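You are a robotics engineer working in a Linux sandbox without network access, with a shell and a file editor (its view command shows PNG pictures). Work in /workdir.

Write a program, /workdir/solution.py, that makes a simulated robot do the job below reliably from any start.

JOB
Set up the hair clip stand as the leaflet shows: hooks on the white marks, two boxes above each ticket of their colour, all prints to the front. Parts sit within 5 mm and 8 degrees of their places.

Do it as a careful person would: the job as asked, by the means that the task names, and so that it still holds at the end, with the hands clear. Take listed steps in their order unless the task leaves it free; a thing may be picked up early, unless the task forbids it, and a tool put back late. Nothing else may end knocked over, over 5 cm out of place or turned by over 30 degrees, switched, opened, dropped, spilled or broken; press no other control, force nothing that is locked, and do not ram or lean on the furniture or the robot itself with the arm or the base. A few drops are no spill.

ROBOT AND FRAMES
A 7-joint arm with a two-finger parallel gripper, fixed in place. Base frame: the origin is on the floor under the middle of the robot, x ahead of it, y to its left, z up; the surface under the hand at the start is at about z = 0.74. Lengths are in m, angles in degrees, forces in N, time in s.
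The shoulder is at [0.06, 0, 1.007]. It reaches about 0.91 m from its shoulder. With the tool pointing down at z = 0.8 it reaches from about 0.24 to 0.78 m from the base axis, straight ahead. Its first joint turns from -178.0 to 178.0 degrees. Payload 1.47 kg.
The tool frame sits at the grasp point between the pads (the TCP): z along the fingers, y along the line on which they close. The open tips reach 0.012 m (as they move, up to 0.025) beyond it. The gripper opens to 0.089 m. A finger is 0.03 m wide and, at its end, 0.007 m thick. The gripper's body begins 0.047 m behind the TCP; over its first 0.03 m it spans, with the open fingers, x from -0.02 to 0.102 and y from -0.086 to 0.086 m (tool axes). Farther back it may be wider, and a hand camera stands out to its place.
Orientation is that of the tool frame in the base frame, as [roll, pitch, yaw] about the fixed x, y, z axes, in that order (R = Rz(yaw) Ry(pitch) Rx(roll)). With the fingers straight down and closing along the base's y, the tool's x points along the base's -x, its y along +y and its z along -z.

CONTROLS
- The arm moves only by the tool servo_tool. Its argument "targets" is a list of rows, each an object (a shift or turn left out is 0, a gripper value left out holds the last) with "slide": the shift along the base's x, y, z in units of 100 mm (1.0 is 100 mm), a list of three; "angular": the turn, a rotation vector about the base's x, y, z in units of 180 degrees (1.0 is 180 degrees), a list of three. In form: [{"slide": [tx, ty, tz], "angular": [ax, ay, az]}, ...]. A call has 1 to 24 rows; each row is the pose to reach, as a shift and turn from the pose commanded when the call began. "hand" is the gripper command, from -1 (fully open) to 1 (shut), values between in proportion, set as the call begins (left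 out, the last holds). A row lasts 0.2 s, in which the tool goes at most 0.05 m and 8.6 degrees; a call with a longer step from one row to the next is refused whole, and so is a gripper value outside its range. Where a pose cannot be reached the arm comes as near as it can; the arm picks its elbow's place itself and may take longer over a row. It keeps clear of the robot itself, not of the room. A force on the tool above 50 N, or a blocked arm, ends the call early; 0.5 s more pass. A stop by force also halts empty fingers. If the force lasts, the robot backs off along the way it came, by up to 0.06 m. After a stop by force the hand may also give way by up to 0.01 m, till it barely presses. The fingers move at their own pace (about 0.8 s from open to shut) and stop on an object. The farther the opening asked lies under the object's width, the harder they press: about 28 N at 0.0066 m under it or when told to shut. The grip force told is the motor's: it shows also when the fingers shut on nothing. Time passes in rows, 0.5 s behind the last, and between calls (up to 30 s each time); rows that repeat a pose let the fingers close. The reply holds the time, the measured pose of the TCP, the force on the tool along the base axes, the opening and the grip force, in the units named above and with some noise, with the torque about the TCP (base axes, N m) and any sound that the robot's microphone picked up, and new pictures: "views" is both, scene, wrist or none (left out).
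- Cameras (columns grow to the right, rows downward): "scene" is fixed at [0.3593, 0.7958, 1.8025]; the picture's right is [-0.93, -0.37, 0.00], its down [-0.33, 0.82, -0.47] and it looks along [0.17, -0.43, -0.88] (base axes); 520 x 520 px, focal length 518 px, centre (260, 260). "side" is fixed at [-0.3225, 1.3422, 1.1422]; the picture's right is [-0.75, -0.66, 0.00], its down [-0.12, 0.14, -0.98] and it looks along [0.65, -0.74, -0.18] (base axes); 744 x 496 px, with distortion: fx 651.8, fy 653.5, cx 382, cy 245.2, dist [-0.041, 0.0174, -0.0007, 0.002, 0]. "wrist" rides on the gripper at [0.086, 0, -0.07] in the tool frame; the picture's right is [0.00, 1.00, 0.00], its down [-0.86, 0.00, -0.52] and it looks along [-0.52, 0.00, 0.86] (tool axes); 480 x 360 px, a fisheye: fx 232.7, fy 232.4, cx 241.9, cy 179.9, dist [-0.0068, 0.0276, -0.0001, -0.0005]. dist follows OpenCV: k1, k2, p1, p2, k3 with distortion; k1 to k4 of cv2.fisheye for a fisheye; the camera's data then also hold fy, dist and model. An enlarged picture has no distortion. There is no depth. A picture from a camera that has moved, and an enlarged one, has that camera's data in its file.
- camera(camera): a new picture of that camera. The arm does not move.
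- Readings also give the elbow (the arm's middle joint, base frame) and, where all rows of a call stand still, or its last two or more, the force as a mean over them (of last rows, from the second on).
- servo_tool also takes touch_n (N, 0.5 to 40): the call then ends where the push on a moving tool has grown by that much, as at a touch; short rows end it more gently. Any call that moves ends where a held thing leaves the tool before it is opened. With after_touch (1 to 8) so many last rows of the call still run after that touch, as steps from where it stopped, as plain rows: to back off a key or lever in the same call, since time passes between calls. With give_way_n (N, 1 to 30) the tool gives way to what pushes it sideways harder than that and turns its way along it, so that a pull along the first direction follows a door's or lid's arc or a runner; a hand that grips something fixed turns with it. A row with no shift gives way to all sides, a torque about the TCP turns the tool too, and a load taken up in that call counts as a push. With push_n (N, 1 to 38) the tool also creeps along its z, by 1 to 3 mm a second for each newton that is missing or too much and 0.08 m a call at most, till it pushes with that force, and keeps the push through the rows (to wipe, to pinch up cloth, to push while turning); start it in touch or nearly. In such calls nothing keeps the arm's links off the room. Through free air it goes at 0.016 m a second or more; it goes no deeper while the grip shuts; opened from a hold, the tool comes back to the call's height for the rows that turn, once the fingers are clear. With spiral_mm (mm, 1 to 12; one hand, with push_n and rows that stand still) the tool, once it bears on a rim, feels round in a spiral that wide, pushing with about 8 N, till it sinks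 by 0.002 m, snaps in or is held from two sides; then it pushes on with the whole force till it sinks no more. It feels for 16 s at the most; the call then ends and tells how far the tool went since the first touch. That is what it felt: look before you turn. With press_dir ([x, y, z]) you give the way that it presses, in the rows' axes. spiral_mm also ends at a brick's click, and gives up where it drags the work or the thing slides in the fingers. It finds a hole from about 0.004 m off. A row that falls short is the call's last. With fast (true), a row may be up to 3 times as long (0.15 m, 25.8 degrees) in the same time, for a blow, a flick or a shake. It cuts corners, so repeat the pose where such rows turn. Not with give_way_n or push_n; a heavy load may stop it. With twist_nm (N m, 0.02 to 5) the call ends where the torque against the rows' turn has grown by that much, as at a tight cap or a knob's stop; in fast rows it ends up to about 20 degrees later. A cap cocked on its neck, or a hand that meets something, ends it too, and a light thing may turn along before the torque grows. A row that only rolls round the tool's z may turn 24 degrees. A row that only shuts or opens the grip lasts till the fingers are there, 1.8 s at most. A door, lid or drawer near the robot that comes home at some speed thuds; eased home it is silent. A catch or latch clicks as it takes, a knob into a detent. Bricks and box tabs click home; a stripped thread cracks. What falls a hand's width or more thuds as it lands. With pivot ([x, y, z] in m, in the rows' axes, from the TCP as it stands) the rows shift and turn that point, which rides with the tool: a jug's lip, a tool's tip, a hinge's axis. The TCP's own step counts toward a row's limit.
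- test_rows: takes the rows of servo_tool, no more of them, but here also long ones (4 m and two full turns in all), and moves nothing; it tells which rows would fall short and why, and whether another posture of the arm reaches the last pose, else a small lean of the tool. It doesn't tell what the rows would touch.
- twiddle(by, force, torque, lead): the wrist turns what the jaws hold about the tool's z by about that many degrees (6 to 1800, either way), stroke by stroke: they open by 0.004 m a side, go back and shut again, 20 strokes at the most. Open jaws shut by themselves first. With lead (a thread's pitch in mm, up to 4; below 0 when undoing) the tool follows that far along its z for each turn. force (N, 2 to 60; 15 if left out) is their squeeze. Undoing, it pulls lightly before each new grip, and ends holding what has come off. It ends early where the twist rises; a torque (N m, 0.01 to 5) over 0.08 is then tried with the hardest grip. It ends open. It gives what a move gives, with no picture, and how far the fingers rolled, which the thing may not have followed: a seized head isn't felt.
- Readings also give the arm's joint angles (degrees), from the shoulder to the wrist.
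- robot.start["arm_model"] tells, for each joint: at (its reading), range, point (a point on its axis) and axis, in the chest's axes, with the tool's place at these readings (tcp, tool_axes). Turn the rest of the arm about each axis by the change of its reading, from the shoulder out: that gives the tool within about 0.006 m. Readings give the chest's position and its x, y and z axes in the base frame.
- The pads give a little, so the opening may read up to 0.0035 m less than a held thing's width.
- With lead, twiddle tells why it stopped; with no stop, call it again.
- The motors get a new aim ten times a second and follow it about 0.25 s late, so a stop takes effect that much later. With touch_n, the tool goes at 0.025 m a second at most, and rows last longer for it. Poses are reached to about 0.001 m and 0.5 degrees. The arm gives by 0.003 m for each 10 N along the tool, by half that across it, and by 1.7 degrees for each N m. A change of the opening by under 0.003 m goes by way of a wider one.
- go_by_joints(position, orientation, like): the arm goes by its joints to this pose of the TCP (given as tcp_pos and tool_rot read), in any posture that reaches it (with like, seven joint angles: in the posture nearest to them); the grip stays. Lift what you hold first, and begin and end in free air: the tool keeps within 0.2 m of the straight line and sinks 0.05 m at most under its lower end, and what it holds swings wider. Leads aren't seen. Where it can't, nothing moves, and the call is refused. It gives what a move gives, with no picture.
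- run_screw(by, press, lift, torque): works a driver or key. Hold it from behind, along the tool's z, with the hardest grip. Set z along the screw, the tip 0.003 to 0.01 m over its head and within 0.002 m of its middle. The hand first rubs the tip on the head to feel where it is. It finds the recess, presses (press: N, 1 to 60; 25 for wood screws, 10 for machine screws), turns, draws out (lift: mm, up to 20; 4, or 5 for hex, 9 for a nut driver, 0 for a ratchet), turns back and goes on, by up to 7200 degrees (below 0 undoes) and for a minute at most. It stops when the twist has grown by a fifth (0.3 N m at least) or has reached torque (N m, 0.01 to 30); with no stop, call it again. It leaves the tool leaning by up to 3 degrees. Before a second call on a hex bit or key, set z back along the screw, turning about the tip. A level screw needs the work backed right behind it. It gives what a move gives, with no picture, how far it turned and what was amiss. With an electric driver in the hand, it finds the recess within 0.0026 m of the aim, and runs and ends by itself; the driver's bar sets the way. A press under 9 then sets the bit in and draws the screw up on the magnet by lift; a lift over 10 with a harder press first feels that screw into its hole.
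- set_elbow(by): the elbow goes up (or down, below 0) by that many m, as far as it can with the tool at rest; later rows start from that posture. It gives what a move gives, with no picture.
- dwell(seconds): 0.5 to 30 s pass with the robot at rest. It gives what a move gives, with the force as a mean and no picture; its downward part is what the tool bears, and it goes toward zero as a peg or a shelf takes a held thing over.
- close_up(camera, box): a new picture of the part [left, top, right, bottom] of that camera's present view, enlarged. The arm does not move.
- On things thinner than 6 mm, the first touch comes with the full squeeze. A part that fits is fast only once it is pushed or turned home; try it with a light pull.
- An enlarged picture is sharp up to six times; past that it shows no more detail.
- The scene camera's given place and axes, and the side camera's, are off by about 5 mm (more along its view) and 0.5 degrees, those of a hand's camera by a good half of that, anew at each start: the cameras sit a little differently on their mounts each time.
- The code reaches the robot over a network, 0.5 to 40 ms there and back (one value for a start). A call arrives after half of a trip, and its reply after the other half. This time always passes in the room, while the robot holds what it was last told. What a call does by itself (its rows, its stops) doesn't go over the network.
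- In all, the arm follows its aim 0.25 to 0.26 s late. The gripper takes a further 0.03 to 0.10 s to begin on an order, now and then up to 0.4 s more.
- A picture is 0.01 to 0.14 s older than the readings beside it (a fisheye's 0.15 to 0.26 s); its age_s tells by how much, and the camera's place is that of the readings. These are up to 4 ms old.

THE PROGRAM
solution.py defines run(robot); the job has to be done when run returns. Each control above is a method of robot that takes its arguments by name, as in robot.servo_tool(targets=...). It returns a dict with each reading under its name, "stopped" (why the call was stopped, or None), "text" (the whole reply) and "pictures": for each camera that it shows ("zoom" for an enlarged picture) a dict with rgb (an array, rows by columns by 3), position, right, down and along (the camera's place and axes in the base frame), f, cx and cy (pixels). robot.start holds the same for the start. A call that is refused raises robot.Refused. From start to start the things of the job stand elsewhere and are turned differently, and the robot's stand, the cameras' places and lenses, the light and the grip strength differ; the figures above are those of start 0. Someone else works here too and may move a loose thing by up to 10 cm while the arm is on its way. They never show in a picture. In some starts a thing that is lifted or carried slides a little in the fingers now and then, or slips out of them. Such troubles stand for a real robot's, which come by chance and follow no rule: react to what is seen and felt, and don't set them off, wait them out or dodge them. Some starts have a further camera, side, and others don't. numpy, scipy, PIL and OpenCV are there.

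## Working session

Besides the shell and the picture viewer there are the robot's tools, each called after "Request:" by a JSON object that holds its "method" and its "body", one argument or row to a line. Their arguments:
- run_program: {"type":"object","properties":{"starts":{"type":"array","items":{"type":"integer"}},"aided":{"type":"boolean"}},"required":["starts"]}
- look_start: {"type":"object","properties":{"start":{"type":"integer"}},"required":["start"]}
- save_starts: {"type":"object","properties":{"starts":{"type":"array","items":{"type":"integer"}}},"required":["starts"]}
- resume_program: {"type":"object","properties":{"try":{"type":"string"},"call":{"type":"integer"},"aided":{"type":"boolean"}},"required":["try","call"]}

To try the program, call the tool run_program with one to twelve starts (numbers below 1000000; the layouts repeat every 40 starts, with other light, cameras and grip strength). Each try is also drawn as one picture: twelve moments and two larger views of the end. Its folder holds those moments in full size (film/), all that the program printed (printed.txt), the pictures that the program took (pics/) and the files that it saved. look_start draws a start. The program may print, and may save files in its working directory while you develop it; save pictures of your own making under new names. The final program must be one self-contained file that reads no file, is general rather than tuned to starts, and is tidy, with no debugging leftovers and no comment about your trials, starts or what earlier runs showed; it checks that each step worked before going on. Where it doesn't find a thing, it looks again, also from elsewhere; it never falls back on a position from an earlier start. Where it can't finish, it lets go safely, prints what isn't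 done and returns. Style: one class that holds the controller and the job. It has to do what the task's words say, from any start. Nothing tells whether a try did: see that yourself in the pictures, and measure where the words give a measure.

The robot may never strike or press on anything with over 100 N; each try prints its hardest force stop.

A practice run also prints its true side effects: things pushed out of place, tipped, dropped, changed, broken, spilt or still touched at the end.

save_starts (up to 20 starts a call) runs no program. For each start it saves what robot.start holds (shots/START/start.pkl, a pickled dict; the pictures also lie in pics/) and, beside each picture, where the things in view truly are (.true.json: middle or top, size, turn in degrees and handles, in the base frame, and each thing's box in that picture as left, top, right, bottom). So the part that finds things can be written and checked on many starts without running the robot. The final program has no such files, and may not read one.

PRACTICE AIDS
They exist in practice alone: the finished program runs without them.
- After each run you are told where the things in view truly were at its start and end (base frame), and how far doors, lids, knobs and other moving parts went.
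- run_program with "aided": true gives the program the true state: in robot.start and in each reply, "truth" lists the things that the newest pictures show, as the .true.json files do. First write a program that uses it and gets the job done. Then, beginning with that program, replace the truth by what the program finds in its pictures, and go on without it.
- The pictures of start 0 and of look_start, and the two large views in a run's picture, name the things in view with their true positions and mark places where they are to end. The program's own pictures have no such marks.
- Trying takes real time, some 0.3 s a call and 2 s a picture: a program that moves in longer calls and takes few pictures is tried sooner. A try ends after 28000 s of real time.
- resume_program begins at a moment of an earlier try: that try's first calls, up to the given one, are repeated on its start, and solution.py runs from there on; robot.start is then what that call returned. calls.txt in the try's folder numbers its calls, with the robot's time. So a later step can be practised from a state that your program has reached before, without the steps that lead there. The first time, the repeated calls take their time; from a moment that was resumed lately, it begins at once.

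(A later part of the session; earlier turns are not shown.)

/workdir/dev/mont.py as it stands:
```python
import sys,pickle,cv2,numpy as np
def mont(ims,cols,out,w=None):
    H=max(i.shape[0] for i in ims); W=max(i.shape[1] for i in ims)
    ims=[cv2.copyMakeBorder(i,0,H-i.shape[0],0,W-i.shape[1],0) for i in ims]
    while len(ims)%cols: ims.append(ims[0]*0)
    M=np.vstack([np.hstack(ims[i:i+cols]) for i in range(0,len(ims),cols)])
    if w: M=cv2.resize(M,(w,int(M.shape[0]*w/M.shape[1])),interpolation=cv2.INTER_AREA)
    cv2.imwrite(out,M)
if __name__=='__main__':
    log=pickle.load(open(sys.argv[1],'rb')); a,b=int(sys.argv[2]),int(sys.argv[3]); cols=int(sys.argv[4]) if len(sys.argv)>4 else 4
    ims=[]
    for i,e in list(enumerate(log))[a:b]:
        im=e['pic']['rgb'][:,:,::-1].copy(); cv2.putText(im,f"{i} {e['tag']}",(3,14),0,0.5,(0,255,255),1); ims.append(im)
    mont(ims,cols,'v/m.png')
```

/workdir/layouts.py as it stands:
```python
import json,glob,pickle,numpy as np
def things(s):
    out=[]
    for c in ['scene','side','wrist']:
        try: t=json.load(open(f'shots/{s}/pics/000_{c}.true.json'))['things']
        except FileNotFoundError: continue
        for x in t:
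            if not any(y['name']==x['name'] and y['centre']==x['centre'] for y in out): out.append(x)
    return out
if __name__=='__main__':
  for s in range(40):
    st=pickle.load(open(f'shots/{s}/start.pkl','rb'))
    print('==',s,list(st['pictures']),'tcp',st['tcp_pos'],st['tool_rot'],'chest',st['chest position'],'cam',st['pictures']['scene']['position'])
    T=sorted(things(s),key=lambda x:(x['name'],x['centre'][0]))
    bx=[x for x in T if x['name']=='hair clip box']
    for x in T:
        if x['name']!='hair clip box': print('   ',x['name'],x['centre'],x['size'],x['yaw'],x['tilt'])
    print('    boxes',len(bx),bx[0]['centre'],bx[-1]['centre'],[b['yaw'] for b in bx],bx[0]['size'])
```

```bash
cd /workdir && cat dev/overlay.py dev/t_plan.py dev/x_drop.py /tmp/n.py dev/ed.py dev/judge.py dev/ins.py
```

```text
# ================= development overlay
import pickle, time, os, traceback
exec(open('/workdir/dev/data.py').read())
LOUD=True; MAXTRIES=3; LOG=[]; TRUTH={}
_fit=fit_edges; _ev=print_evidence; _print=print
def say(*a): print(f'[{Dev.now:.0f}]',*a,flush=True)
def print(*a,**k):
    if 'file' not in k: say('PRINT',*a)
    if a and isinstance(a[0],Exception) and not isinstance(a[0],RuntimeError): say('BUG',''.join(traceback.format_exception(a[0]))); _print('BUG')
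    if 'file' in k or LOUD and not str(a[0]).startswith('Not done'): _print(*a,**k)
def true_err(p):
    c=[x for x in Dev.truth if NAMES.get(x['name'],x['name'])==p.kind]
    if not c: return ''
    m=middle_of(p); x=min(c,key=lambda x:np.linalg.norm(np.multiply(x['centre'],1000)-m))
    return f"ERR {np.round(p.pose[:3,:3].T@(m-np.multiply(x['centre'],1000)),1)} y{x['yaw']:.0f} t{x['tilt']:.0f}"
def print_evidence(views,part,parts):
    e=_ev(views,part,parts)
    if e: say('  print',part.kind,f'{e:.2f}')
    return e
def fit_edges(parts,views,slack,others=(),**kw):
    before=[p.pose for p in parts]; m=_fit(parts,views,slack,others,**kw)
    if not Dev.quiet:
        for p,b in zip(parts,before):
            d=to_step(invert(b)@p.pose); say('  fit',brief(p),'d',np.round(d[:3],1),np.round(np.degrees(d[3:]),1),'v',[v.n for v in views][:3],true_err(p))
        LOG.append(('fit',[v.n for v in views],[(p.kind,p.pose,p.colour) for p in parts],[(p.kind,p.pose,p.colour) for p in others],[v.camera for v in views],before))
    return m
class Spy:
    def __init__(s,robot): s.r=robot; s.calls=0; s.start=robot.start; s.Refused=robot.Refused
    def __getattr__(s,n):
        f=getattr(s.r,n)
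        def g(**k):
            s.calls+=1; r=f(**k)
            if r.get('truth') and n!='close_up':
                old=Dev.all_truth; Dev.truth=[x for x in r['truth'] if 'centre' in x]
                for x in Dev.truth:
                    if not any(y['name']==x['name'] and np.linalg.norm(np.subtract(y['centre'],x['centre']))<0.004 for y in old):
                        old.append(x)
                        if Dev.surveyed and 'yaw' in x and not(Dev.job.held and NAMES.get(x['name'])==Dev.job.held.kind and np.linalg.norm(np.subtract(x['centre'],r['tcp_pos']))<0.09): say('  TRUTH new',x['name'],x['centre'],x['yaw'],x['tilt'])
            return r
        return g
class Dev(HairClipStand):
    now=0; quiet=False; views=[]; truth=[]; all_truth=[]; surveyed=False
    def note(s,r):
        Dev.now=r['time_s']; s.force=r['contact_force']; s.torque=r['torque']
        if r['stopped']: say('  stopped:',r['stopped'][:50],r['contact_force'],'at',r['tcp_pos'],'call',s.robot.calls)
        for l in r['text'].split('\n'):
            if 'sound' in l or 'heard' in l: say('  ',l)
        return super().note(r)
    def survey(s,*a):
        super().survey(*a); Dev.surveyed=True; say('tickets',[next(t.colour for t in s.steps[4:7] if t.base.x==x) for x in (0,-85,85)])
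    def wrist_view(s,pic):
        v=super().wrist_view(pic); v.n=len(Dev.views); Dev.views.append(Record(**vars(v))); return v
    def find(s,views,kind,*a,**k):
        Dev.quiet=True; t=time.time()
        try: out=super().find(views,kind,*a,**k)
        finally: Dev.quiet=False
        for p in out: say('found',brief(p),f'c={p.score:.2f}','v',views[0].n,true_err(p))
        if not out: say('found no',kind)
        LOG.append(('find',[v.n for v in views],[(p.kind,p.pose,p.colour) for p in out],[(p.kind,p.pose,p.colour,p.mounted) for p in s.parts],[v.camera for v in views]))
        return out
    def jump(s,pose,q,splits=3):
        if splits<3: say('  split jump',np.round(s.joints),np.round(q))
        q0=s.joints; super().jump(pose,q,splits); e=to_step(invert(pose)@s.tool)
        if np.abs(s.joints-q).max()>20 or np.linalg.norm(e[:3])>2: say('  jump',np.round(q),'got',np.round(s.joints),'err',np.round(e[:3],1),np.round(np.degrees(e[3:]),2))
    def trim(s):
        a=s.tool[:3,3]-s.aim[:3,3]; super().trim(); b=s.tool[:3,3]-s.aim[:3,3]
        if np.any(a!=b): say('  trim',np.round(a,1),np.round(b,1))
    def slide(s,poses,touch=None,**k):
        r=super().slide(poses,touch,**k)
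        if touch:
            F=s.stand.pose[:3,:3].T; say('  slide touch' if r else '  slide free','end-goal',np.round(F@(s.tool[:3,3]-poses[-1][:3,3]),1),'F',np.round(F@s.force,1),'T',np.round(F@s.torque,2))
        return r
    def set_opening(s,o):
        super().set_opening(o)
        if o==0: say('  grip',round(s.opening,1),'F',s.force)
    def hover(s,part,*a,**k):
        say('== hover',brief(part),'call',s.robot.calls); p=super().hover(part,*a,**k)
        say('plan',f'cost {p.cost:.1f}',np.round(p.reach[:3,3]),np.round(p.reach[:3,2],2),np.round(p.joints)); return p
    def inspect(s):
        Dev.quiet=True; n=len(Dev.views)
        try: super().inspect()
        finally: Dev.quiet=False
        st=[t for t in s.steps if t.part]
        LOG.append(('fit',list(range(n,len(Dev.views))),[(t.part.kind,t.part.pose,t.part.colour) for t in st],[('stand',s.stand.pose,None)],[v.camera for v in Dev.views[n:]]))
        say('  inspect v',n,f'stand {s.stand.support:.2f}',' | '.join(f"{t.kind[:2]} {' '.join(f'{x:.1f}' for x in misfit(t,s.stand))} s{100*t.part.support:.0f}" for t in st))
        if Dev.truth: say('   errs',' '.join(true_err(t.part)[4:] for t in st))
    def travel(s,pose,q):
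        s.margins=[]; 
        try: super().travel(pose,q)
        finally:
            if s.margins and (s.margins[-1][1]<1 or len(s.margins)>1): say(f'  way margin {s.margins[-1][1]:.2f} stops {len(s.margins[-1][0])} leads {len(s.margins)-1}')
    def clearest(s,ways):
        r=super().clearest(ways); s.margins.append(r); return r
    def find_fallen(s,views,kind,colour,centre,g):
        Dev.quiet=True
        try: out=super().find_fallen(views,kind,colour,centre,g)
        finally: Dev.quiet=False
        say('fallen',*([brief(out[0]),f'c={out[0].score:.2f}',true_err(out[0])] if out else ['no',kind]),'v',views[0].n,len(views))
        LOG.append(('fallen',[v.n for v in views],[(p.kind,p.pose,p.colour) for p in out],[(p.kind,p.pose,p.colour,p.mounted) for p in s.parts],[v.camera for v in views],(kind,colour,centre),list(Dev.truth)))
        return out
    def next_step(s):
        st=super().next_step()
        if st and st.tries>=MAXTRIES: say('GAVE UP',st.name); return None
        return st
    def choose_swing(s,step):
        super().choose_swing(step)
        if step.swing: say('SWING',step.swing)
    def adjust(s,step): say('== ADJUST',step.kind); super().adjust(step)
    def regrip(s,part,route): say('== REGRIP',brief(part)); super().regrip(part,route)
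def run(robot):
    t=time.time(); job=Dev.job=Dev(Spy(robot))
    try: job.run()
    except Exception: say(traceback.format_exc()); _print('CRASH',traceback.format_exc()[-200:])
    finish(job,t)
def finish(job,t):
    _print('DONE',f'{Dev.now:.0f}s',' '.join(f'{t.kind[0]}{t.tries}' for t in job.steps))
    say('mount',np.round(to_step(job.mount_error)*[1,1,1,1e3,1e3,1e3],1),f'real {time.time()-t:.0f}s')
    for v in Dev.views: v.rgb=cv2.imencode('.jpg',v.rgb,[cv2.IMWRITE_JPEG_QUALITY,95,cv2.IMWRITE_JPEG_SAMPLING_FACTOR,cv2.IMWRITE_JPEG_SAMPLING_FACTOR_444])[1]
    pickle.dump(dict(views=Dev.views,log=LOG,table=job.table,table_rgb=job.table_rgb,mount=job.mount_error,parts=[(p.kind,p.pose,p.colour) for p in job.parts],mounted=[p.mounted for p in job.parts],bare=job.bare,free_radius=job.free_radius,arm=job.arm,truth=Dev.all_truth),open('log.pkl','wb'))
exec(open('/workdir/dev/env.py').read())
def settle(p,pose):
    if p.kind=='hook':
        for r in (25,-25,115,-115):
            q=pose@turn('y',(0 if abs(r)<90 else 90*np.sign(r))-r)
            if np.allclose(pose[2,:3],(turn('x',10)@turn('y',r))[2,:3],atol=0.01): pose=shift(*apply(pose,p.shape.middle)-apply(q,p.shape.middle))@q; break
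    return shift(z=TABLE_Z-apply(pose,p.shape.points)[:,2].min())@pose
class Off(HairClipStand):
    def __init__(s,d,upto=0):
        L=pickle.load(open(f'/workdir/runs/{d}/log.pkl','rb')); s.arm=L['arm']; s.table=L['table']; s.held=None; s.opening=60; s.n=0
        es=[e for e in L['log'] if e[0]=='find' and e[1][0]<18]; e=es[-1]
        s.parts=[new_part(*p[:3]) for p in e[3]]+[new_part(*p) for p in e[2]]
        s.stand,=s.of_kind('stand'); s.steps=list_steps(dict(zip(MARKS,BOX_COLOURS)))
        t=np.arange(-1200,1201,10.); g=np.dstack(np.meshgrid(t,t,[TABLE_Z],indexing='ij'))
        m=on_table(g,s.table,10); m[m]=distance_to(g[m]+[0,0,3],bodies_of(s.parts)).min(-1)>15
        s.bare=g[m]; s.free_radius=10*cv2.distanceTransform(m.astype(np.uint8),cv2.DIST_L2,5)[m]
        if 'bare' in L: s.bare,s.free_radius=L['bare'],L['free_radius']
        for st in s.steps[:upto]:
            p=s.loose(st.kind,st.colour)[0]; p.pose=s.stand.pose@seat_of(st,s.stand); p.mounted=True; st.part=p
        s.joints=s.arm.at.copy(); s.joints=s.raised(s.joints,1200)
    def go(s,q):
        w,m=s.clearest(s.ways_to(q)); s.joints=q; s.worst=min(s.worst,m)
        if m<0.3: raise RuntimeError('no clear way')
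    def pick(s,part,route,spare=False):
        s.n=0
        p=s.plan(part,route,s.pick_options(part,spare))
        if not p: raise RuntimeError('no grip')
        s.opening=p.opening; s.go(p.joints); s.costs.append(round(p.cost,1))
        pose=shift(z=s.lift_for(part))@part.pose@p.reach; s.joints=inverse(s.arm,pose[None],s.joints[None])[0][0]
        s.held,s.hold,s.held_width,s.opening=part,p.hold,p.width,p.width
    def travel(s,pose,q): s.go(q)
    def set_down(s,route):
        s.carry(route); s.held.pose=settle(s.held,route[-1]); pose=route[-1]@s.hold@shift(z=-BACK_OFF); s.joints=inverse(s.arm,pose[None],s.joints[None])[0][0]; s.held=None; s.n+=1
    def sim(s,step):
        s.costs=[]; s.worst=9; t=time.time(); route=route_for(step,s.stand)
        try:
            part=s.choose(step,route)
            for _ in range(3):
                if s.plan(part,route): break
                s.regrip(part,route)
            s.pick(part,route); s.carry(route,130); s.carry(route); r='ok'
        except RuntimeError as e: r='FAIL '+str(e)
        return f'{r} {[float(c) for c in s.costs]} m{s.worst:.2f} {time.time()-t:.0f}s'
RUNS=['019_start0','019_start1','019_start2','019_start4','019_start5','019_start13','018_start18','018_start25','017_start12','017_start24']
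LIE={'bar flat':(0,shift(z=4)@turn('x',90)),'hook up':(2,shift(z=29)@turn('x',12)),'hook side':(2,shift(z=14)@turn('x',8)@turn('y',90)),'hook down':(2,shift(z=1)@turn('x',7)@turn('y',180)),
 'box front up':(6,shift(z=8)@turn('x',-90)),'box back up':(6,shift(z=8)@turn('x',90)),'box edge':(6,shift(z=28)@turn('y',90)),'sign face up':(10,shift(z=2)@turn('x',-90)),'sign face down':(10,shift(z=2)@turn('x',90))}
def drop(J,k,rest,rng,on_base):
    st=J.steps[k]; p=J.loose(st.kind,st.colour)[0]; p.astray=True; rest=shift(*-apply(rest,p.shape.middle)[:2])@rest
    for _ in range(3000):
        if on_base: pose=J.stand.pose@shift(rng.uniform(-110,110),rng.uniform(-50,55),10)@turn('z',rng.uniform(0,360) if st.kind in('hook','box') else rng.normal()*8)@rest
        else: pose=shift(*J.stand.pose[:2,3]+rng.uniform(-280,280,2),TABLE_Z)@turn('z',rng.uniform(0,360))@rest
        if clearance([shift(z=2)@pose],p.shape.body,bodies_of(J.others(p)))[0]>1.5 and on_table(apply(pose,p.shape.points),J.table,10).all() and np.linalg.norm((pose[:3,3]-J.arm.shoulder)[:2])<720: break
    p.pose=pose; return st
def at_entry(d,n,kind=None,last=True):
    """the planner in the state of the log entry ('fallen'/'find') that starts with view n"""
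    J=Off(d); L=pickle.load(open(f'/workdir/runs/{d}/log.pkl','rb'))
    e=[e for e in L['log'] if e[0] in('fallen','find') and e[1][0]==n and e[2] and (not kind or kind in (e[2][0][0],e[2][0][2]))][-1 if last else 0]
    J.parts=[]
    for k,p,c,m in e[3]: J.parts.append(new_part(k,p,c)); J.parts[-1].mounted=m
    part=new_part(*e[2][0]); part.astray=True; J.parts.append(part); J.stand,=J.of_kind('stand')
    t=[l for l in open(f'/workdir/runs/{d}/trace.txt') if 'tickets' in l][0]; c=eval(t.split('tickets')[1]); J.steps=list_steps({0.:c[0],-85.:c[1],85.:c[2]})
    for st in J.steps:
        if st.base and not st.base.part: continue
        seat=J.stand.pose@seat_of(st,J.stand)
        st.part=next((p for p in J.of_kind(st.kind) if p.mounted and np.linalg.norm(middle_of(p)-apply(seat,p.shape.middle))<12),None)
    J.step=next(st for st in J.steps if not st.part and st.kind==part.kind and st.colour==part.colour)
    return J,part
def near(J,part): return [(o.kind,int(clearance([part.pose],part.shape.body,bodies_of([o]),120)[0])) for o in J.others(part) if clearance([part.pose],part.shape.body,bodies_of([o]),120)[0]<120]
def logs_by_layout():
    out={}
    for f in sorted(glob.glob('/workdir/runs/0[1-9]*_start*/log.pkl')):
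        if int(f.split('/')[-2][:3])>=17: out[int(f.split('start')[1].split('/')[0])%40]=f
    return out
class Nom(Off):
    """the planner on a layout, from the true places"""
    def __init__(s,n,seed=0):
        s.arm=read_arm(pickle.load(open(f'/workdir/shots/{n}/start.pkl','rb'))); s.held=None; s.opening=60; s.n=0
        s.parts=true_parts(things(n)); rng=np.random.default_rng(n+seed)
        for p,c in zip(s.of_kind('box'),rng.permutation(BOX_COLOURS*2)): p.colour=str(c)
        def add(kind,xy,yaw):
            if not s.of_kind(kind): s.parts.append(new_part(kind,shift(*xy,TABLE_Z)@turn('z',yaw)))
        B=s.of_kind('box'); add('carton',np.mean([b.pose[:2,3] for b in B],0),yaw_of(B[0].pose))
        g,=s.of_kind('sign'); add('sign holder',g.pose[:2,3],yaw_of(g.pose))
        H=[h for h in s.of_kind('hook') if middle_of(h)[2]>765]; add('hook holder',np.mean([h.pose[:2,3] for h in H],0),yaw_of(H[0].pose))
        for h in s.of_kind('hook'):
            if middle_of(h)[2]<765: h.pose=shift(*middle_of(h)[:2],TABLE_Z)@turn('z',yaw_of(h.pose))@shift(0,42,29)@turn('x',12)
        f=logs_by_layout().get(n); s.known=bool(f)
        if f:
            L=pickle.load(open(f,'rb')); s.table=L['table']; s.parts+=[new_part(*p) for p in L['parts'] if p[0] in('leaflet','bar holder') and not s.of_kind(p[0])]
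        else:
            s.table=cv2.convexHull(np.float32([p.pose[:2,3]+d for p in s.parts for d in itertools.product((-130,130),repeat=2)]))[:,0]
        s.stand,=s.of_kind('stand'); s.steps=list_steps(dict(zip(MARKS,BOX_COLOURS)),s.remote_marks())
        t=np.arange(-1200,1201,10.); g=np.dstack(np.meshgrid(t,t,[TABLE_Z],indexing='ij'))
        m=on_table(g,s.table,10); m[m]=distance_to(g[m]+[0,0,3],bodies_of(s.parts)).min(-1)>15
        s.bare=g[m]; s.free_radius=10*cv2.distanceTransform(m.astype(np.uint8),cv2.DIST_L2,5)[m]
        s.joints=s.raised(s.arm.at.copy(),1200)
    def whole(s):
        out=[]
        for st in s.steps:
            if st.kind=='box': s.choose_swing(st)
            r=s.sim(st); p=s.held or s.loose(st.kind,st.colour)[0]
            if s.held: s.joints=inverse(s.arm,(route_for(st,s.stand)[-1]@s.hold@shift(z=-60))[None],s.joints[None])[0][0]
            s.held=None; p.pose=s.stand.pose@seat_of(st,s.stand); p.mounted=True; st.part=p
            r=r.replace('ok ','').rsplit(' ',2); out.append(r[0]+(f's{st.swing}' if st.swing else '')+(r[1] if s.worst<0.7 else ''))
        return ' '.join(out)
def why(J,part,spare=True):
    """how many grips pass each test"""
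    lift=J.lift_for(part)
    for g in GRIPS[part.kind]+SPARE_GRIPS[part.kind]*spare:
        P=part.pose@g.reaches; n=[len(P)]
        P=P[(P[:,2,2]<-0.45)]; n.append(len(P))
        P=P[np.linalg.norm(P[:,:3,3]-150*P[:,:3,2]-J.arm.shoulder,axis=1)<750]; n.append(len(P))
        if len(P): P=P[np.isfinite(postures(J.arm,P)[1])]
        n.append(('ik',len(P)))
        if len(P): P=P[clearance(P,hand_blocks(g.opening,g.opening-g.width),J.obstacles(but=part),8)>1.6]
        n.append(('others',len(P)))
        if len(P): P=P[clearance(P,hand_blocks(g.opening),J.obstacles(),8)>1.6]
        n.append(('self',len(P)))
        for name,f in [(b,lambda P,b=b:P@shift(z=-b)) for b in (12,30,60)]+[('lift',lambda P:shift(z=lift)@P)]:
            if len(P): P=P[clearance(f(P),hand_blocks(g.opening),J.obstacles(),8)>1.6]
            n.append((name,len(P)))
        if len(P): n.append(('rate',int(np.isfinite(J.rate(np.stack([P@shift(z=-60),P,shift(z=lift)@P],1),hand_blocks(g.opening),J.obstacles())[0]).sum())))
        print('  ',part.kind,g.width,*[x if isinstance(x,int) else f'{x[0]}:{x[1]}' for x in n])

# ---- practice only: let parts fall on purpose, to try the recovery
class Dropper(Dev):
    KINDS={'bar':0.5,'hook':0.8,'box':0.6,'sign':0.6}
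    def mount(s,step):
        if not hasattr(s,'rng'): s.rng=np.random.default_rng(int(abs(s.robot.start['tcp_pos'][1])*1e4+abs(s.stand.pose[0,3]))+SEED)
        s.when=s.rng.choice([0,0,0,1]) if step.tries==1 and s.rng.random()<s.KINDS[step.kind] else None
        s.stage=None
        super().mount(step)
    def bring(s,step):
        s.stage=0
        try: super().bring(step)
        finally: s.stage=None
    def travel(s,pose,q):
        if getattr(s,'stage',None) is not None and s.held:
            if s.stage==s.when:
                s.margins=[]; way,_=s.clearest(s.ways_to(q)); way=np.array(way)
                t=np.r_[0,np.cumsum(np.abs(np.diff(way,axis=0)).max(1)+1e-3)]; u=s.rng.uniform(0,t[-1])
                at=np.array([np.interp(u,t,c) for c in way.T])
                for w in list(way[1:][t[1:]<u])+[at]: s.jump(forward(s.arm,w[None])[0][0],w)
                say('DROP',s.held.kind,'stage',s.stage,f'{u/t[-1]:.2f}','at',np.round(apply(invert(s.stand.pose),middle_of(s.held))))
                s.when=None
                s.robot.servo_tool(targets=[{}]*4,hand=float(np.clip(1-(s.held_width+16)/44.5,-1,1)))
                s.moved(s.robot.servo_tool(targets=[{}],hand=1.0))
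            s.stage+=1
        super().travel(pose,q)
    def next_step(s):
        for st in s.steps:
            if not st.part and (st.tries>=3 or (st.base and st.base.tries>=6 and not st.base.part)) and st.tries<6:
                say('GAVE UP',st.name); st.tries=6
        steps=s.steps; s.steps=[st for st in steps if st.part or st.tries<6]
        try: return super().next_step()
        finally: s.steps=steps
MAXTRIES=9; SEED=0; LOUD=False
def run(robot):
    t=time.time(); job=Dev.job=Dropper(Spy(robot))
    try: job.run()
    except Exception: say(traceback.format_exc()); _print('CRASH',traceback.format_exc()[-200:])
    finish(job,t)
exec(open('/workdir/dev/t_plan.py').read())
for n in map(int,sys.argv[1:]):
    t=time.time(); J=Nom(n); print(n,'L' if J.known else '-',J.whole(),f'{time.time()-t:.0f}s',flush=True)
import re
def sub(f,a,b,n=1):
    s=open(f).read(); assert s.count(a)>=1,(f,a[:60]); assert n!=1 or s.count(a)==1,('many',f,a[:60]); open(f,'w').write(s.replace(a,b))
def swap(f,name,new):
    """replace a method/function by name"""
    s=open(f).read(); m=re.search(r'^( *)def '+name+r'\(.*?(?=^\1def |^\1# ---|^# ---|^[A-Z_]+ = |\Z)',s,re.S|re.M); assert m,name
    tail=re.search(r'\n*\Z',m.group(0)).group(0)
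    open(f,'w').write(s[:m.start()]+(new.strip('\n')+tail if new.strip() else '')+s[m.end():])
"""python3 dev/judge.py RUN : the end state against the places, from the newest truth in each log."""
import sys,glob,pickle,numpy as np
exec(open('/workdir/dev/env.py').read())
for d in sorted(glob.glob(f'/workdir/runs/{sys.argv[1]}_start*'),key=lambda d:int(d.split('start')[1])):
    try: L=pickle.load(open(d+'/log.pkl','rb'))
    except Exception: print(d,'no log'); continue
    t=open(d+'/trace.txt').read().split('\n')
    ins=[l for l in t if 'inspect v' in l]
    print(d.split('/')[-1],'adj',sum('ADJUST' in l for l in t),'regrip',sum('REGRIP' in l for l in t),'|',' '.join(x.split()[0][0]+x.split()[1] for x in ins[-1].split('stand')[1][5:].split('|')) if ins and '|' in ins[-1] else '', t[-2].split('real')[-1])
"""python3 dev/ins.py RUNDIR : compact story of a run."""
import sys,re
for l in open(sys.argv[1]+'/trace.txt'):
    l=l.rstrip()
    if 'inspect v' in l:
        t=l.split()[0]; parts=l.split('stand')[1][5:].split('|')
        print(t,'insp',l.split('inspect v')[1].split()[0],' '.join(p.split()[0][0]+p.split()[1] for p in parts if p.split()))
    elif re.search('SWING|BUG|DROP|GAVE|split|PRINT|ADJUST|REGRIP|fallen|heard|Trace|Error',l): print(l[:170])
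    elif 'plan cost' in l: print('     ',l[:75])
    elif '== hover' in l: print(l[:80])
```

```bash
cd /workdir && cat src/c_vision.py src/d_fit.py src/e_find.py
```

```text
# ---------------------------------------------------------------- pictures

def read_view(picture):
    """A picture with its camera's given pose and lens."""
    given = shift(*np.multiply(picture['position'], 1000))
    axes = np.transpose([picture['right'], picture['down'], picture['along']])
    given[:3, :3] = Rotation.from_matrix(axes).as_matrix()
    return Record(rgb=picture['rgb'], given=given, camera=given,
                  focal=np.array([picture['f'], picture.get('fy', picture['f'])]),
                  centre=np.array([picture['cx'], picture['cy']]) - 0.5,
                  fisheye=picture['dist'] if picture.get('model') == 'fisheye' else None)


def to_pixels(view, local):
    """Pixels of points given in the camera's axes."""
    if view.fisheye is None:
        return local[..., :2] / np.maximum(local[..., 2:], 1e-3) * view.focal + view.centre
    radius = np.maximum(np.hypot(local[..., :1], local[..., 1:2]), 1e-6)
    angle = np.minimum(np.arctan2(radius, local[..., 2:]), 1.5)
    bent = angle * np.polyval(np.r_[view.fisheye[::-1], 1], angle ** 2)
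    return local[..., :2] * bent / radius * view.focal + view.centre


def project(view, points):
    return to_pixels(view, apply(invert(view.camera), points))


def sample(image, pixels):
    """An image's values at a grid of pixels; zero outside it."""
    return cv2.remap(image, pixels.astype(np.float32), None, cv2.INTER_LINEAR)


def large_patches(mask, least_area):
    _, labels, stats, _ = cv2.connectedComponentsWithStats(mask.astype(np.uint8))
    return mask & (stats[labels, cv2.CC_STAT_AREA] > least_area)


def table_pixels(rgb):
    """The large green patches of a picture."""
    red, green, blue = np.log(cv2.GaussianBlur(rgb, (0, 0), 2).astype(np.float32) + 6).transpose(2, 0, 1)
    return large_patches((2 * green - red - blue > 0.2) & (green > red - 0.03), 0.015 * red.size)


# ---------------------------------------------------------------- measuring by edges

def in_picture(view, points):
    """Which points the view shows, unless a part hides them: in the frame and clear of the hand."""
    pixels, size = project(view, points), np.array(view.rgb.shape[1::-1])
    local, tool = apply(invert(view.camera), points), invert(view.tool)
    hand = hand_blocks(view.opening)[np.r_[0, 5:13]] + np.array([[-2.5], [2.5]])
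    return ((pixels > 4).all(1) & (pixels < size - 5).all(1) & (unit(local)[:, 2] > 0.52)
            & ~hidden(apply(tool, points), apply(tool, view.camera[:3, 3]), hand))


def in_sight(view, points, parts):
    """Which points the view shows, with these parts in the way."""
    seen = in_picture(view, points)
    for part in parts:
        back = invert(part.pose)
        seen[seen] = ~hidden(apply(back, points[seen]), apply(back, view.camera[:3, 3]), part.shape.blocks)
    return seen


def outline(view, part):
    """A part's edge points and their directions in the base frame, as the view sees them."""
    points, tangents = apply(part.pose, part.shape.points), part.shape.tangents @ part.pose[:3, :3].T
    return points + unit(np.cross(tangents, points - view.camera[:3, 3])) * part.shape.radii[:, None], tangents


def edges_in_sight(view, part, parts):
    """Which of a part's edge points the view shows; lines on its front or back do not show at a graze."""
    points = outline(view, part)[0]
    grazed = np.abs(unit(points - view.camera[:3, 3]) @ part.pose[:3, 1]) < 0.25
    return in_sight(view, points, parts) & ~(grazed & part.shape.on_face)


def nearest_edges(view, pixels, normals, reach):
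    """Offsets along the normals to the likeliest edges within reach, and their contrasts."""
    if not hasattr(view, 'smooth'):
        view.smooth = cv2.GaussianBlur(np.sqrt(view.rgb.astype(np.float32) + 4), (0, 0), 0.7)
    offsets = np.arange(-np.ceil(reach) - 1, np.ceil(reach) + 1.1, 0.5)
    along = normals[:, ::-1] * [-1, 1]
    profile = sum(sample(view.smooth, (pixels + side * along)[:, None] + offsets[:, None] * normals[:, None])
                  for side in (-1.5, 0, 1.5)) / 3
    slope, offsets = np.linalg.norm(profile[:, 2:] - profile[:, :-2], axis=2), offsets[2:-2]
    before, here, after = slope[:, :-2], slope[:, 1:-1], slope[:, 2:]
    merit = ((here >= before) & (here > after)) * np.sqrt(here) * np.exp(-(offsets / reach) ** 2)
    best = np.arange(len(pixels)), merit.argmax(1)
    bend = np.minimum(before[best] - 2 * here[best] + after[best], -1e-6)
    between = np.clip(0.25 * (before[best] - after[best]) / bend, -0.25, 0.25)
    return offsets[best[1]] + between, here[best] * (merit[best] > 0)


def match_edges(view, part, seen, reach):
    """Matches the seen edge points to the picture, searching `reach` mm to each side."""
    points, tangents = (array[seen] for array in outline(view, part))
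    local = apply(invert(view.camera), points)
    pixels = to_pixels(view, local)
    rates = np.stack([to_pixels(view, local + 0.1 * axis) - pixels for axis in np.eye(3)], 2) / 0.1
    along = np.einsum('nij,nj->ni', rates, tangents @ view.camera[:3, :3])
    normals = unit(along)[:, ::-1] * [-1, 1]
    rates = np.einsum('ni,nij->nj', normals, rates)
    scale = np.linalg.norm(rates, axis=1)
    offsets, contrast = nearest_edges(view, pixels, normals, np.clip(reach * np.median(scale), 2, 25))
    keep = np.linalg.norm(along, axis=1) > 0.25 * scale
    return Record(points=points[keep], local=local[keep], rates=rates[keep], scale=scale[keep],
                  offsets=offsets[keep], contrast=contrast[keep])


def fit_edges(parts, views, slack, others=(), axes=np.eye(3), mount_slack=None, reaches=(5, 4, 3, 2, 1.5, 1, 1)):
    """Moves the parts till their edges lie on the pictures' edges.

    slack tells how far off a part may be along and about the axes (mm, degrees). With
    mount_slack, the camera's place on the hand is fitted too and its change is returned.
    Each part gets `support`, the share of its visible edges found, and `seen`, their number.
    """
    to_radians = np.r_[1, 1, 1, np.radians([1, 1, 1])]
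    spread = np.r_[np.tile(slack * to_radians, len(parts)), (mount_slack or [1e-6] * 6) * to_radians]
    total, mount, seen = np.zeros(len(spread)), np.eye(4), {}
    for number, reach in enumerate(reaches):
        rows, offsets, weights, widths = [], [], [], []
        for (i, part), (j, view) in itertools.product(enumerate(parts), enumerate(views)):
            if number % 3 == 0:
                seen[i, j] = edges_in_sight(view, part, [*parts, *others])
            if seen[i, j].sum() < 3:
                continue
            match = match_edges(view, part, seen[i, j], reach)
            pull, row = match.rates @ view.camera[:3, :3].T, np.zeros((len(match.offsets), len(spread)))
            row[:, 6 * i:6 * i + 6] = np.hstack([pull @ axes, np.cross(match.points - middle_of(part), pull) @ axes])
            row[:, -6:] = -np.hstack([match.rates, np.cross(match.local, match.rates)])
            rows.append(row)
            offsets.append(match.offsets)
            weights.append(np.clip(match.contrast / 0.4, 0, 1) * (match.contrast > 0.08))
            widths.append(np.maximum(0.6, 0.25 * reach * match.scale))
        if not rows:
            break
        rows, offsets, weights, widths = map(np.concatenate, (rows, offsets, weights, widths))
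        step = np.zeros(len(spread))
        for softening in (3, 2, 1, 1):
            weighted = rows.T * (0.3 * weights / (widths ** 2 + ((offsets - rows @ step) / softening) ** 2))
            step = np.linalg.solve(weighted @ rows + np.diag(spread ** -2), weighted @ offsets - total / spread ** 2)
        total += step
        for part, own in zip(parts, step.reshape(-1, 6)):
            middle = middle_of(part)
            part.pose = shift(*middle) @ from_step(np.r_[axes @ own[:3], axes @ own[3:]]) @ shift(*-middle) @ part.pose
        mount = mount @ from_step(step[-6:])
        for view in views:
            view.camera = view.camera @ from_step(step[-6:])
    for part in parts:
        part.support, part.seen = edge_support(part, views, [*parts, *others])
    return mount


def edge_support(part, views, parts):
    """The share of a part's visible edges that the pictures show in place, and their number."""
    found = []
    for view in views:
        seen = edges_in_sight(view, part, parts)
        if seen.sum() >= 3:
            match = match_edges(view, part, seen, 1)
            found += list((match.contrast > 0.12) & (np.abs(match.offsets) < np.maximum(0.9, 0.5 * match.scale)))
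    return (np.mean(found) if found else 0.0), len(found)


# ---------------------------------------------------------------- finding by colours

# Each colour as log(red / green), log(blue / green) and log(brightness), against the table's.
PALETTE = [('table', 0.02, 0.0, -0.1), ('white', 0.17, 0.17, 0.45), ('black', 0.1, 0.17, -1.2),
           ('brown', 0.45, -0.17, -0.35), ('red', 0.66, -0.08, 0.1), ('orange', 0.7, -0.48, 0.0),
           ('purple', 0.45, 0.66, -0.1), ('pink', 0.76, 0.4, 0.1), ('magenta', 1.15, 0.6, -0.2)]
BOX_COLOURS = ('pink', 'purple', 'orange')


def colour_maps(rgb, usual_table):
    """For each colour, how well each pixel matches it (0 to 1), judged against the table nearby."""
    logs = np.log(cv2.GaussianBlur(rgb, (0, 0), 0.7).astype(np.float32) + 4)
    table = table_pixels(rgb)
    typical = np.median(logs[table], axis=0) if table.mean() > 0.03 else np.log(np.float32(usual_table) + 4)
    weight = cv2.erode(table.astype(np.float32), np.ones((7, 7)))[..., None]
    nearby = cv2.blur(cv2.blur(np.dstack([(logs - typical) * weight, weight]), (71, 71)), (71, 71))
    logs = logs - typical - nearby[..., :3] / (nearby[..., 3:] + 0.05)
    red, blue, light = logs[..., 0] - logs[..., 1], logs[..., 2] - logs[..., 1], logs.mean(2)
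    misses = np.array([np.sqrt((red - r) ** 2 + (blue - b) ** 2 + 0.06 * (light - l) ** 2) for _, r, b, l in PALETTE])
    shares = np.exp((misses.min(0) - misses) / 0.04)
    maps = dict(zip([name for name, *_ in PALETTE], shares / shares.sum(0)))
    maps['sign'] = maps['magenta'] + maps['pink'] + maps['red'] + 0.8 * maps['white']
    return maps


def open_pixels(view, covered=()):
    """1 where the view shows the room, 0 on the hand, on the covered parts and off the lens."""
    rows, columns = np.indices(view.rgb.shape[:2])
    mask = np.ones(rows.shape, np.float32)
    if view.fisheye is not None:
        mask[np.hypot(columns - view.centre[0], rows - view.centre[1]) > 1.04 * view.focal[0]] = 0
    grid = np.array(list(itertools.product(np.linspace(0, 1, 5), repeat=3)))
    bodies = [(view.tool, hand_blocks(view.opening)[np.r_[0, 5:13]])] + [(p.pose, p.shape.blocks) for p in covered]
    for pose, blocks in bodies:
        for low, high in blocks:
            local = apply(invert(view.camera) @ pose, low - 2 + grid * (high - low + 4))
            if (local[:, 2] > 5).any():
                pixels = np.clip(to_pixels(view, local[local[:, 2] > 5]), -5000, 5000).astype(np.int32)
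                cv2.fillConvexPoly(mask, cv2.convexHull(pixels), 0)
    return mask


def colour_template(shape, rest, colour, gap):
    """Pairs of points just in and just out of a resting part, on a few levels: (point, (colour, within))."""
    random = np.random.default_rng(0)
    pieces = [(own, random.uniform(low, high, (800, 3))) for (low, high), own in zip(shape.blocks, shape.colours) if own]
    pieces += [('white', a + random.uniform(size=(800, 1)) * (b - a)) for a, b, _ in shape.rods]
    pieces = [(colour if own == 'own' else own, apply(rest, points)) for own, points in pieces]
    heights = np.concatenate([points[:, 2] for _, points in pieces])
    top, spacing = heights.max() - 1, max(3, np.ptp(heights) / 8)
    widths = np.array([np.linalg.norm(np.ptp(points[:, :2], axis=0)) for _, points in pieces])
    template, solid = [], shape.body if shape.rods else shape.blocks
    for (own, points), width in zip(pieces, widths):
        points[:, 2] = np.maximum(top - np.round((top - points[:, 2]) / spacing) * spacing, heights.min() + 3)
        around = points + unit(random.normal(size=points.shape) * [1, 1, 0]) * random.uniform(gap, 3 * gap, (800, 1))
        valid = (inside(apply(invert(rest), points), solid, 1.5).any(1)
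                 & ~inside(apply(invert(rest), around), solid, gap).any(1))
        for i in np.nonzero(valid)[0][:round(90 * width / widths.sum())]:
            template += [(points[i], (own, True)), (around[i], (own, False))]
    return template


def colour_evidence(views, grid, keys):
    """For each (colour, within), how well the grid's points fit being in or out of such a thing.

    A point through which any view shows bare table is empty.
    """
    pixels = [project(view, grid) for view in views]
    visible = np.array([sample(view.open, at) for view, at in zip(views, pixels)])

    def shown(colour):
        return visible * np.array([sample(view.colours[colour], at) for view, at in zip(views, pixels)])

    empty, count = shown('table').max(0), np.maximum(visible.sum(0), 1)
    return {(colour, within): shown(colour).sum(0) / count - 0.5 * empty if within
            else 0.5 * empty - (shown(colour) + 1 - visible).min(0) for colour, within in keys}


def colour_search(views, template, centre, radius, step, yaws, count, allowed):
    """The best few (score, pose) for a template, turned and set at allowed places about the centre."""
    points = np.array([point for point, _ in template])
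    half, rim = int(radius / step), int(np.hypot(points[:, 0], points[:, 1]).max() / step) + 2
    size, ticks = 2 * half + 1, np.arange(-half - rim, half + rim + 1) * step
    grid = np.dstack(np.meshgrid(centre[0] + ticks, centre[1] + ticks, [0], indexing='ij'))
    evidence = {z: colour_evidence(views, grid + [0, 0, z], {key for point, key in template if point[2] == z})
                for z in np.unique(points[:, 2])}
    layers = [evidence[point[2]][key] for point, key in template]
    places = grid[rim:-rim, rim:-rim]
    scores = np.tile(np.where(allowed(places + [0, 0, TABLE_Z]), 0, -9).astype(np.float32), (len(yaws), 1, 1))
    for score, yaw in zip(scores, yaws):
        cells = np.round(apply(turn('z', yaw), points)[:, :2] / step).astype(int) + rim
        for (i, j), layer in zip(cells, layers):
            cv2.scaleAdd(layer[i:i + size, j:j + size], 2 / len(layers), score, score)
    found = []
    for _ in range(count):
        k, i, j = np.unravel_index(scores.argmax(), scores.shape)
        found.append((scores[k, i, j], shift(*places[i, j]) @ turn('z', yaws[k])))
        alike, span = np.abs((yaws - yaws[k] + 180) % 360 - 180) < 30, int(24 / step)
        scores[alike, max(0, i - span):i + span + 1, max(0, j - span):j + span + 1] = -9
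    return found


def candidates(views, kind, colour, rest, centre, radius, allowed, count):
    """Likely places of a part that rests in the given way, each with its colour `score`."""
    shape, step = SHAPES[kind], min(radius / 60 + 1, 4 if kind == 'hook' else 8)
    rest = shift(*-apply(rest, shape.middle)[:2], TABLE_Z) @ rest
    coarse, fine = (colour_template(shape, rest, colour, gap) for gap in (max(4, step), 4))
    parts = []
    for score, pose in colour_search(views, coarse, centre, radius, step, np.arange(0, 360, 4), count, allowed):
        if score > 0.1:
            yaws = yaw_of(pose) + np.arange(-8, 8.1, 1)
            (score, pose), = colour_search(views, fine, pose[:2, 3], 14, 2, yaws, 1, allowed)
            parts.append(new_part(kind, pose @ rest, colour))
            parts[-1].score = score
    return parts


def bare_table(views):
    """Points at which the views show nothing but the table top, and the free radius about each."""
    ticks = np.arange(-1200, 1201, 10.0)
    grid = np.dstack(np.meshgrid(ticks, ticks, [TABLE_Z], indexing='ij'))
    green = colour_evidence(views, grid, [('table', True)])['table', True] > 0.3
    green = large_patches(cv2.erode(green.astype(np.uint8), np.ones((3, 3))) > 0, 100)
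    return grid[green], 10 * cv2.distanceTransform(green.astype(np.uint8), cv2.DIST_L2, 5)[green]


def on_table(points, corners, margin):
    """Which points lie over the table, at least the margin in from its edge."""
    inward = unit(np.roll(corners, -1, axis=0) - corners)[:, ::-1] * [-1, 1]
    return (points[..., :2] @ inward.T - (corners * inward).sum(1) > margin).all(-1)


def bodies_of(parts):
    """The parts' collision blocks as obstacles."""
    return tuple(map(np.concatenate, zip(*[solids(part.pose, part.shape.body) for part in parts])))


def colour_support(views, part, parts):
    """The share of a box's visible top and sides that has its colour, or that colour's shades."""
    rim = [(x, y, z) for y in (-5, 5) for x, z in
           [(x, 72.3) for x in range(-24, 25, 6)] + [(x, z) for x in (-28.3, 28.3) for z in range(6, 70, 10)]]
    points, shares = apply(part.pose, rim), []
    for view in views:
        seen = in_sight(view, points, parts)
        if seen.any():
            coloured = sum(view.colours[colour] for colour in (part.colour, 'brown', 'red'))
            shares += list(sample(coloured, project(view, points[seen])[None])[0])
    return np.mean(shares) if shares else 0.0


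def patch(x0, x1, y, z0, z1):
    return np.array(list(itertools.product(np.linspace(x0, x1, 35), [y], np.linspace(z0, z1, 9))))


def face_pixels(view, part, points, parts):
    """The pixels of points on a part's front or back, if the view shows most of them and not at a graze."""
    points = apply(part.pose, points)
    seen = in_sight(view, points, parts) & (np.abs(unit(view.camera[:3, 3] - points) @ part.pose[:3, 1]) > 0.3)
    return project(view, points[seen])[None] if seen.mean() > 0.5 else None


def saturation(view, pixels):
    colours = np.log(sample(view.rgb, pixels)[0] + 4.0)
    return np.ptp(colours, axis=1).mean()


def print_evidence(views, part, parts):
    """Above zero where the views show a part's print on the front of its model, below where on the back.

    A box has a pale window under its title on its front only, and the sign is coloured on its front only.
    """
    evidence = 0.0
    for view, side in itertools.product(views, (-1, 1)):
        if part.kind == 'box':
            window, title = (face_pixels(view, part, patch(-21, 21, 8.3 * side, *zone), parts)
                             for zone in ((41, 54), (59, 70)))
            if window is not None and title is not None:
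                evidence -= side * (0.72 - saturation(view, window) / saturation(view, title))
        elif part.kind == 'sign':
            face = face_pixels(view, part, patch(-120, 120, 2.3 * side, 25, 58), parts)
            if face is not None:
                evidence -= side * (saturation(view, face) - 0.45)
    return evidence


def apart(a, b, distance=22):
    return np.linalg.norm(middle_of(a) - middle_of(b)) > distance


HOLDERS = {'bar': 'bar holder', 'hook': 'hook holder', 'box': 'carton', 'sign': 'sign holder'}
STOCK = {'bar': Counter([None]), 'hook': Counter([None] * 3), 'box': Counter(BOX_COLOURS * 2), 'sign': Counter([None])}

# How parts stand in or beside their holders, and how they can be set down, the best way first;
# a hook that is let go 25 degrees off a face tips onto it.
RESTS = {'bar': [shift(z=13)], 'box': [shift(z=4)], 'sign': [shift(z=4)],
         'hook': [shift(z=z) @ turn('x', tilt) for z, tilt in ((49, 0), (38, 17), (29, 12), (29, -5))]}
SET_DOWN = {'bar': [np.eye(4)], 'box': [np.eye(4)], 'sign': [],
            'hook': [turn('x', 10) @ turn('y', roll) for roll in (0, 25, -25, 90, -90, 115, -115)] + [turn('x', -90)]}
SYMMETRIES = {'bar': [np.eye(4)] + [turn(axis, 180) for axis in 'xyz']}

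# What close pictures show of a part that is really there: the share of its edges, and that plus its colour score.
SURE = {'bar': (0.67, 1.05), 'hook': (0.63, 1.3), 'box': (0.62, 1.3), 'sign': (0.78, 1.3)}

# Arcs from which the table is surveyed: radius and height.
SWEEPS = ((440, 400), (360, 460), (500, 380), (440, 400))

# How far off a part may be, along and about three axes.
LEVEL = [5, 5, 0.02, 0.005, 0.005, 3]
STANDING = [5, 5, 1.5, 0.2, 0.2, 3]
LOOSE = [4, 4, 4, 6, 6, 4]
TUMBLED = [5, 5, 5, 8, 8, 8]
PLAY = [2, 2, 2, 2, 1, 1]
MOUNTED = {'bar': [2, 0.02, 0.8, 2, 0.2, 0.02], 'hook': [3, 1, 1.5, 3, 0.5, 0.5],
           'box': [1.5, 3, 1.5, 1.5, 1.5, 3], 'sign': [2, 0.5, 0.3, 1, 0.2, 0.2]}
HELD = {'bar': [3, 0.1, 5, 0.1, 3, 0.1], 'hook': [0.3, 0.1, 5, 0.1, 0.2, 0.1], 'box': [0.3, 0.1, 5, 0.1, 0.2, 0.1],
        'sign': [0.02, 0.1, 0.02, 0.1, 0.02, 0.1]}
SLIPPED = dict.fromkeys(HELD, [8, 0.1, 10, 0.1, 10, 0.1]) | {'sign': [0.5, 0.1, 10, 0.1, 10, 0.1]}
DROPS = {'bar': (0, 5, 10), 'hook': (0, 5, 10), 'box': (0, 5, 10, 15, 20, 25), 'sign': (0,)}
WIDE_REACHES = (12, 9, 7, 5, 3, 2, 1.5, 1, 1)
```

```bash
cd /workdir && cat dev/env.py dev/data.py dev/base.py
```

```text
import glob,time
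for _f in sorted(glob.glob('/workdir/src/[a-y]_*.py')): exec(compile(open(_f).read(),_f,'exec'))
exec(open('/workdir/dev/data.py').read())
import pickle,glob,json,sys
sys.path.insert(0,'/workdir'); sys.path.insert(0,'/workdir/dev')
from mont import mont
from layouts import things
def truth_of(s,log):
    T=[]
    for x in [x for r in log for x in r.get('truth',[])]+things(s%40):
        if not any(y['name']==x['name'] and y['centre']==x['centre'] for y in T): T.append(x)
    return T
def surveys():
    for f in sorted(glob.glob('/workdir/runs/01[01]_start*/survey.pkl'),key=lambda f:int(f.split('start')[1].split('/')[0])):
        s=int(f.split('start')[1].split('/')[0]); log=pickle.load(open(f,'rb')); yield s,log,truth_of(s,log)
def tool_of(r):
    T=shift(*np.multiply(r['tcp_pos'],1000)); T[:3,:3]=Rotation.from_euler('xyz',r['tool_rot'],degrees=True).as_matrix(); return T
def view_of(r):
    v=read_view(r['pictures']['wrist']); v.tool=tool_of(r); v.opening=r['opening']*1000; return v
NAMES={'peg stand':'stand','hook bar':'bar','header sign':'sign','bar hook':'hook','hair clip box':'box','slotted carton':'carton'}
def true_parts(T):
    out=[]
    for x in T:
        k=NAMES.get(x['name'],x['name'])
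        if k not in SHAPES: continue
        m=SHAPES[k].middle if k!='hook' else np.array([0,-40.5,-15])
        out.append(new_part(k,shift(*np.multiply(x['centre'],1000))@turn('z',x['yaw'])@turn('x',x['tilt'])@shift(*-m)))
    return out
def overlay(v,parts,sc=2,box=None,occl=True):
    h,w=v.rgb.shape[:2]; x0,y0,x1,y1=box or (0,0,w,h)
    im=cv2.resize((255*(v.rgb[y0:y1,x0:x1,::-1]/255)**.75).astype(np.uint8),None,fx=sc,fy=sc,interpolation=cv2.INTER_CUBIC)
    for p in parts:
        P=outline(v,p)[0]
        if occl: P=P[in_sight(v,P,parts)]
        for u in project(v,P)-[x0,y0]:
            if np.abs(u).max()<3000: cv2.circle(im,tuple(((u+.5)*sc*8-4).astype(int)),8,(0,0,255) if p.kind!='box' else (0,255,255),-1,cv2.LINE_AA,3)
    return im
def brief(p):
    e=Rotation.from_matrix(p.pose[:3,:3]).as_euler('xyz',degrees=True)
    return f"{p.kind}{'/'+p.colour if p.colour else ''} {np.round(middle_of(p),1)} {np.round(e,1)} s={getattr(p,'support',0):.2f}/{getattr(p,'seen',0)}"
np.set_printoptions(precision=2,suppress=True,linewidth=200)
def load_run(d):
    L=pickle.load(open(f'/workdir/runs/{d}/log.pkl','rb'))
    for v in L['views']: v.rgb=cv2.imdecode(v.rgb,1)
    return L
def fits_of(L,n):
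    return [e for e in L['log'] if n in e[1]]
def show_fit(L,n,k=0,sc=1,box=None,plain=False):
    v=L['views'][n]; es=fits_of(L,n)
    if plain or not es: return overlay(v,[],sc,box)
    e=es[k]; v.camera=e[4][e[1].index(n)]
    return overlay(v,[new_part(*p) for p in e[2]],sc,box)
def pic_view(d,name,mount,opening=16):
    """a view from a run's saved picture"""
    j=json.load(open(f'/workdir/runs/{d}/pics/{name}.json')); j['rgb']=cv2.imread(f'/workdir/runs/{d}/pics/{name}.png')[:,:,::-1].copy()
    v=read_view(j); v.camera=v.given@mount; v.opening=opening; return v
import numpy as np, cv2, pickle, os, time
from scipy.spatial.transform import Rotation as Rot
def Rz(a): return Rot.from_euler('z',a,degrees=True).as_matrix()
def Ry(a): return Rot.from_euler('y',a,degrees=True).as_matrix()
def Rx(a): return Rot.from_euler('x',a,degrees=True).as_matrix()
DOWN=np.diag([-1.,1,-1])
class X:
    def __init__(s,robot):
        s.r=robot; s.take(robot.start); s.log=[]
        s.truth=robot.start.get('truth')
    def take(s,r):
        s.last=r
        if 'tcp_pos' in r:
            s.p=np.array(r['tcp_pos']); s.R=Rot.from_euler('xyz',r['tool_rot'],degrees=True).as_matrix(); s.st=r
        return r
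    def split(s,R):
        M=R@DOWN.T
        z=M[:,2]; ax=np.cross([0,0,1],z); n=np.linalg.norm(ax)
        T=Rot.from_rotvec(ax/max(n,1e-9)*np.arctan2(n,z[2])).as_matrix()
        Y=T.T@M
        return np.degrees(np.arctan2(Y[1,0],Y[0,0])),Rot.from_matrix(T).as_rotvec()
    def go(s,p,R=None,step=0.04,**kw):
        R=s.R if R is None else R
        p=np.array(p,float)
        a0,t0=s.split(s.R); a1,t1=s.split(R)
        rad=lambda p:np.degrees(np.arctan2(p[1],p[0]-0.06))
        j7=s.st['joint angles'][6]
        d=(a1-a0+180)%360-180
        d=min((d,d-360,d+360),key=lambda d:max(abs(j7-d+rad(p)-rad(s.p))-185,0)*100+abs(d))
        p0=s.p.copy()
        n=max(1,int(np.ceil(max(np.linalg.norm(p-p0)/step,np.hypot(d,np.degrees(np.linalg.norm(t1-t0)))/7.5))))
        W=[(p0+(p-p0)*k/n,Rot.from_rotvec(t0+(t1-t0)*k/n).as_matrix()@Rz(a0+d*k/n)@DOWN) for k in range(1,n+1)]
        for i in range(0,n,22):
            rows=[dict(slide=list((q-s.p)*10),angular=list(Rot.from_matrix(Q@s.R.T).as_rotvec()/np.pi)) for q,Q in W[i:i+22]]
            r=s.take(s.r.servo_tool(targets=rows,**kw))
            if r['stopped']: print('STOP',r['text']); break
        print('go',np.round(p,4),'err',np.round((s.p-p)*1000,1),np.round(np.degrees(Rot.from_matrix(s.R@R.T).as_rotvec()),2),r['joint angles'])
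        return r
    def zoom_fixed(s,tag,cam,P,half):
        c=s.r.start['pictures'][cam]; d=np.array(P)-c['position']; z=d@c['along']
        u=c['cx']+c['f']*(d@c['right'])/z; v=c['cy']+c['f']*(d@c['down'])/z; h=c['f']*half/z
        r=s.r.close_up(camera=cam,box=[float(x) for x in (u-h,v-h*.7,u+h,v+h*.7)]); s.keep(tag,r['pictures']['zoom'])
    def grip(s,h):
        return s.take(s.r.servo_tool(targets=[{}],hand=h))
    def keep(s,tag,pic):
        s.log.append(dict(tag=tag,pic=pic,p=s.p.copy(),R=s.R.copy(),opening=s.st['opening']))
    def shot(s,tag):
        r=s.r.camera(camera='wrist'); s.w=r['pictures']['wrist']; s.keep(tag,s.w); return r
    def zoom(s,tag,box):
        r=s.r.close_up(camera='wrist',box=[float(b) for b in box]); s.keep(tag,r['pictures']['zoom']); return r
    def zoom_at(s,tag,P,half):
        c=s.R.T@(np.array(P)-s.p)-np.array([0.086,0,-0.07])
        x,y,z=c[1],-0.8556*c[0]-0.5177*c[2],-0.5177*c[0]+0.8556*c[2]
        rr=np.hypot(x,y); th=np.arctan2(rr,z); u=242+232.7*th*x/max(rr,1e-9); v=180+232.5*th*y/max(rr,1e-9)
        h=max(40,232*half/np.linalg.norm(c))
        return s.zoom(tag,[max(0,u-h),max(0,v-h*.75),min(480,u+h),min(360,v+h*.75)])
    def view(s,P,az,tilt,dist):
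        """camera looks at P; az: yaw of the way it looks; tilt: from straight down"""
        R=Rz(az)@Ry(-(tilt-31.2))@DOWN
        along=R@np.array([-0.5177,0,0.8556])
        return np.array(P)-along*dist-R@np.array([0.086,0,-0.07]),R
    def save(s,name): pickle.dump(s.log,open(name,'wb'))
```

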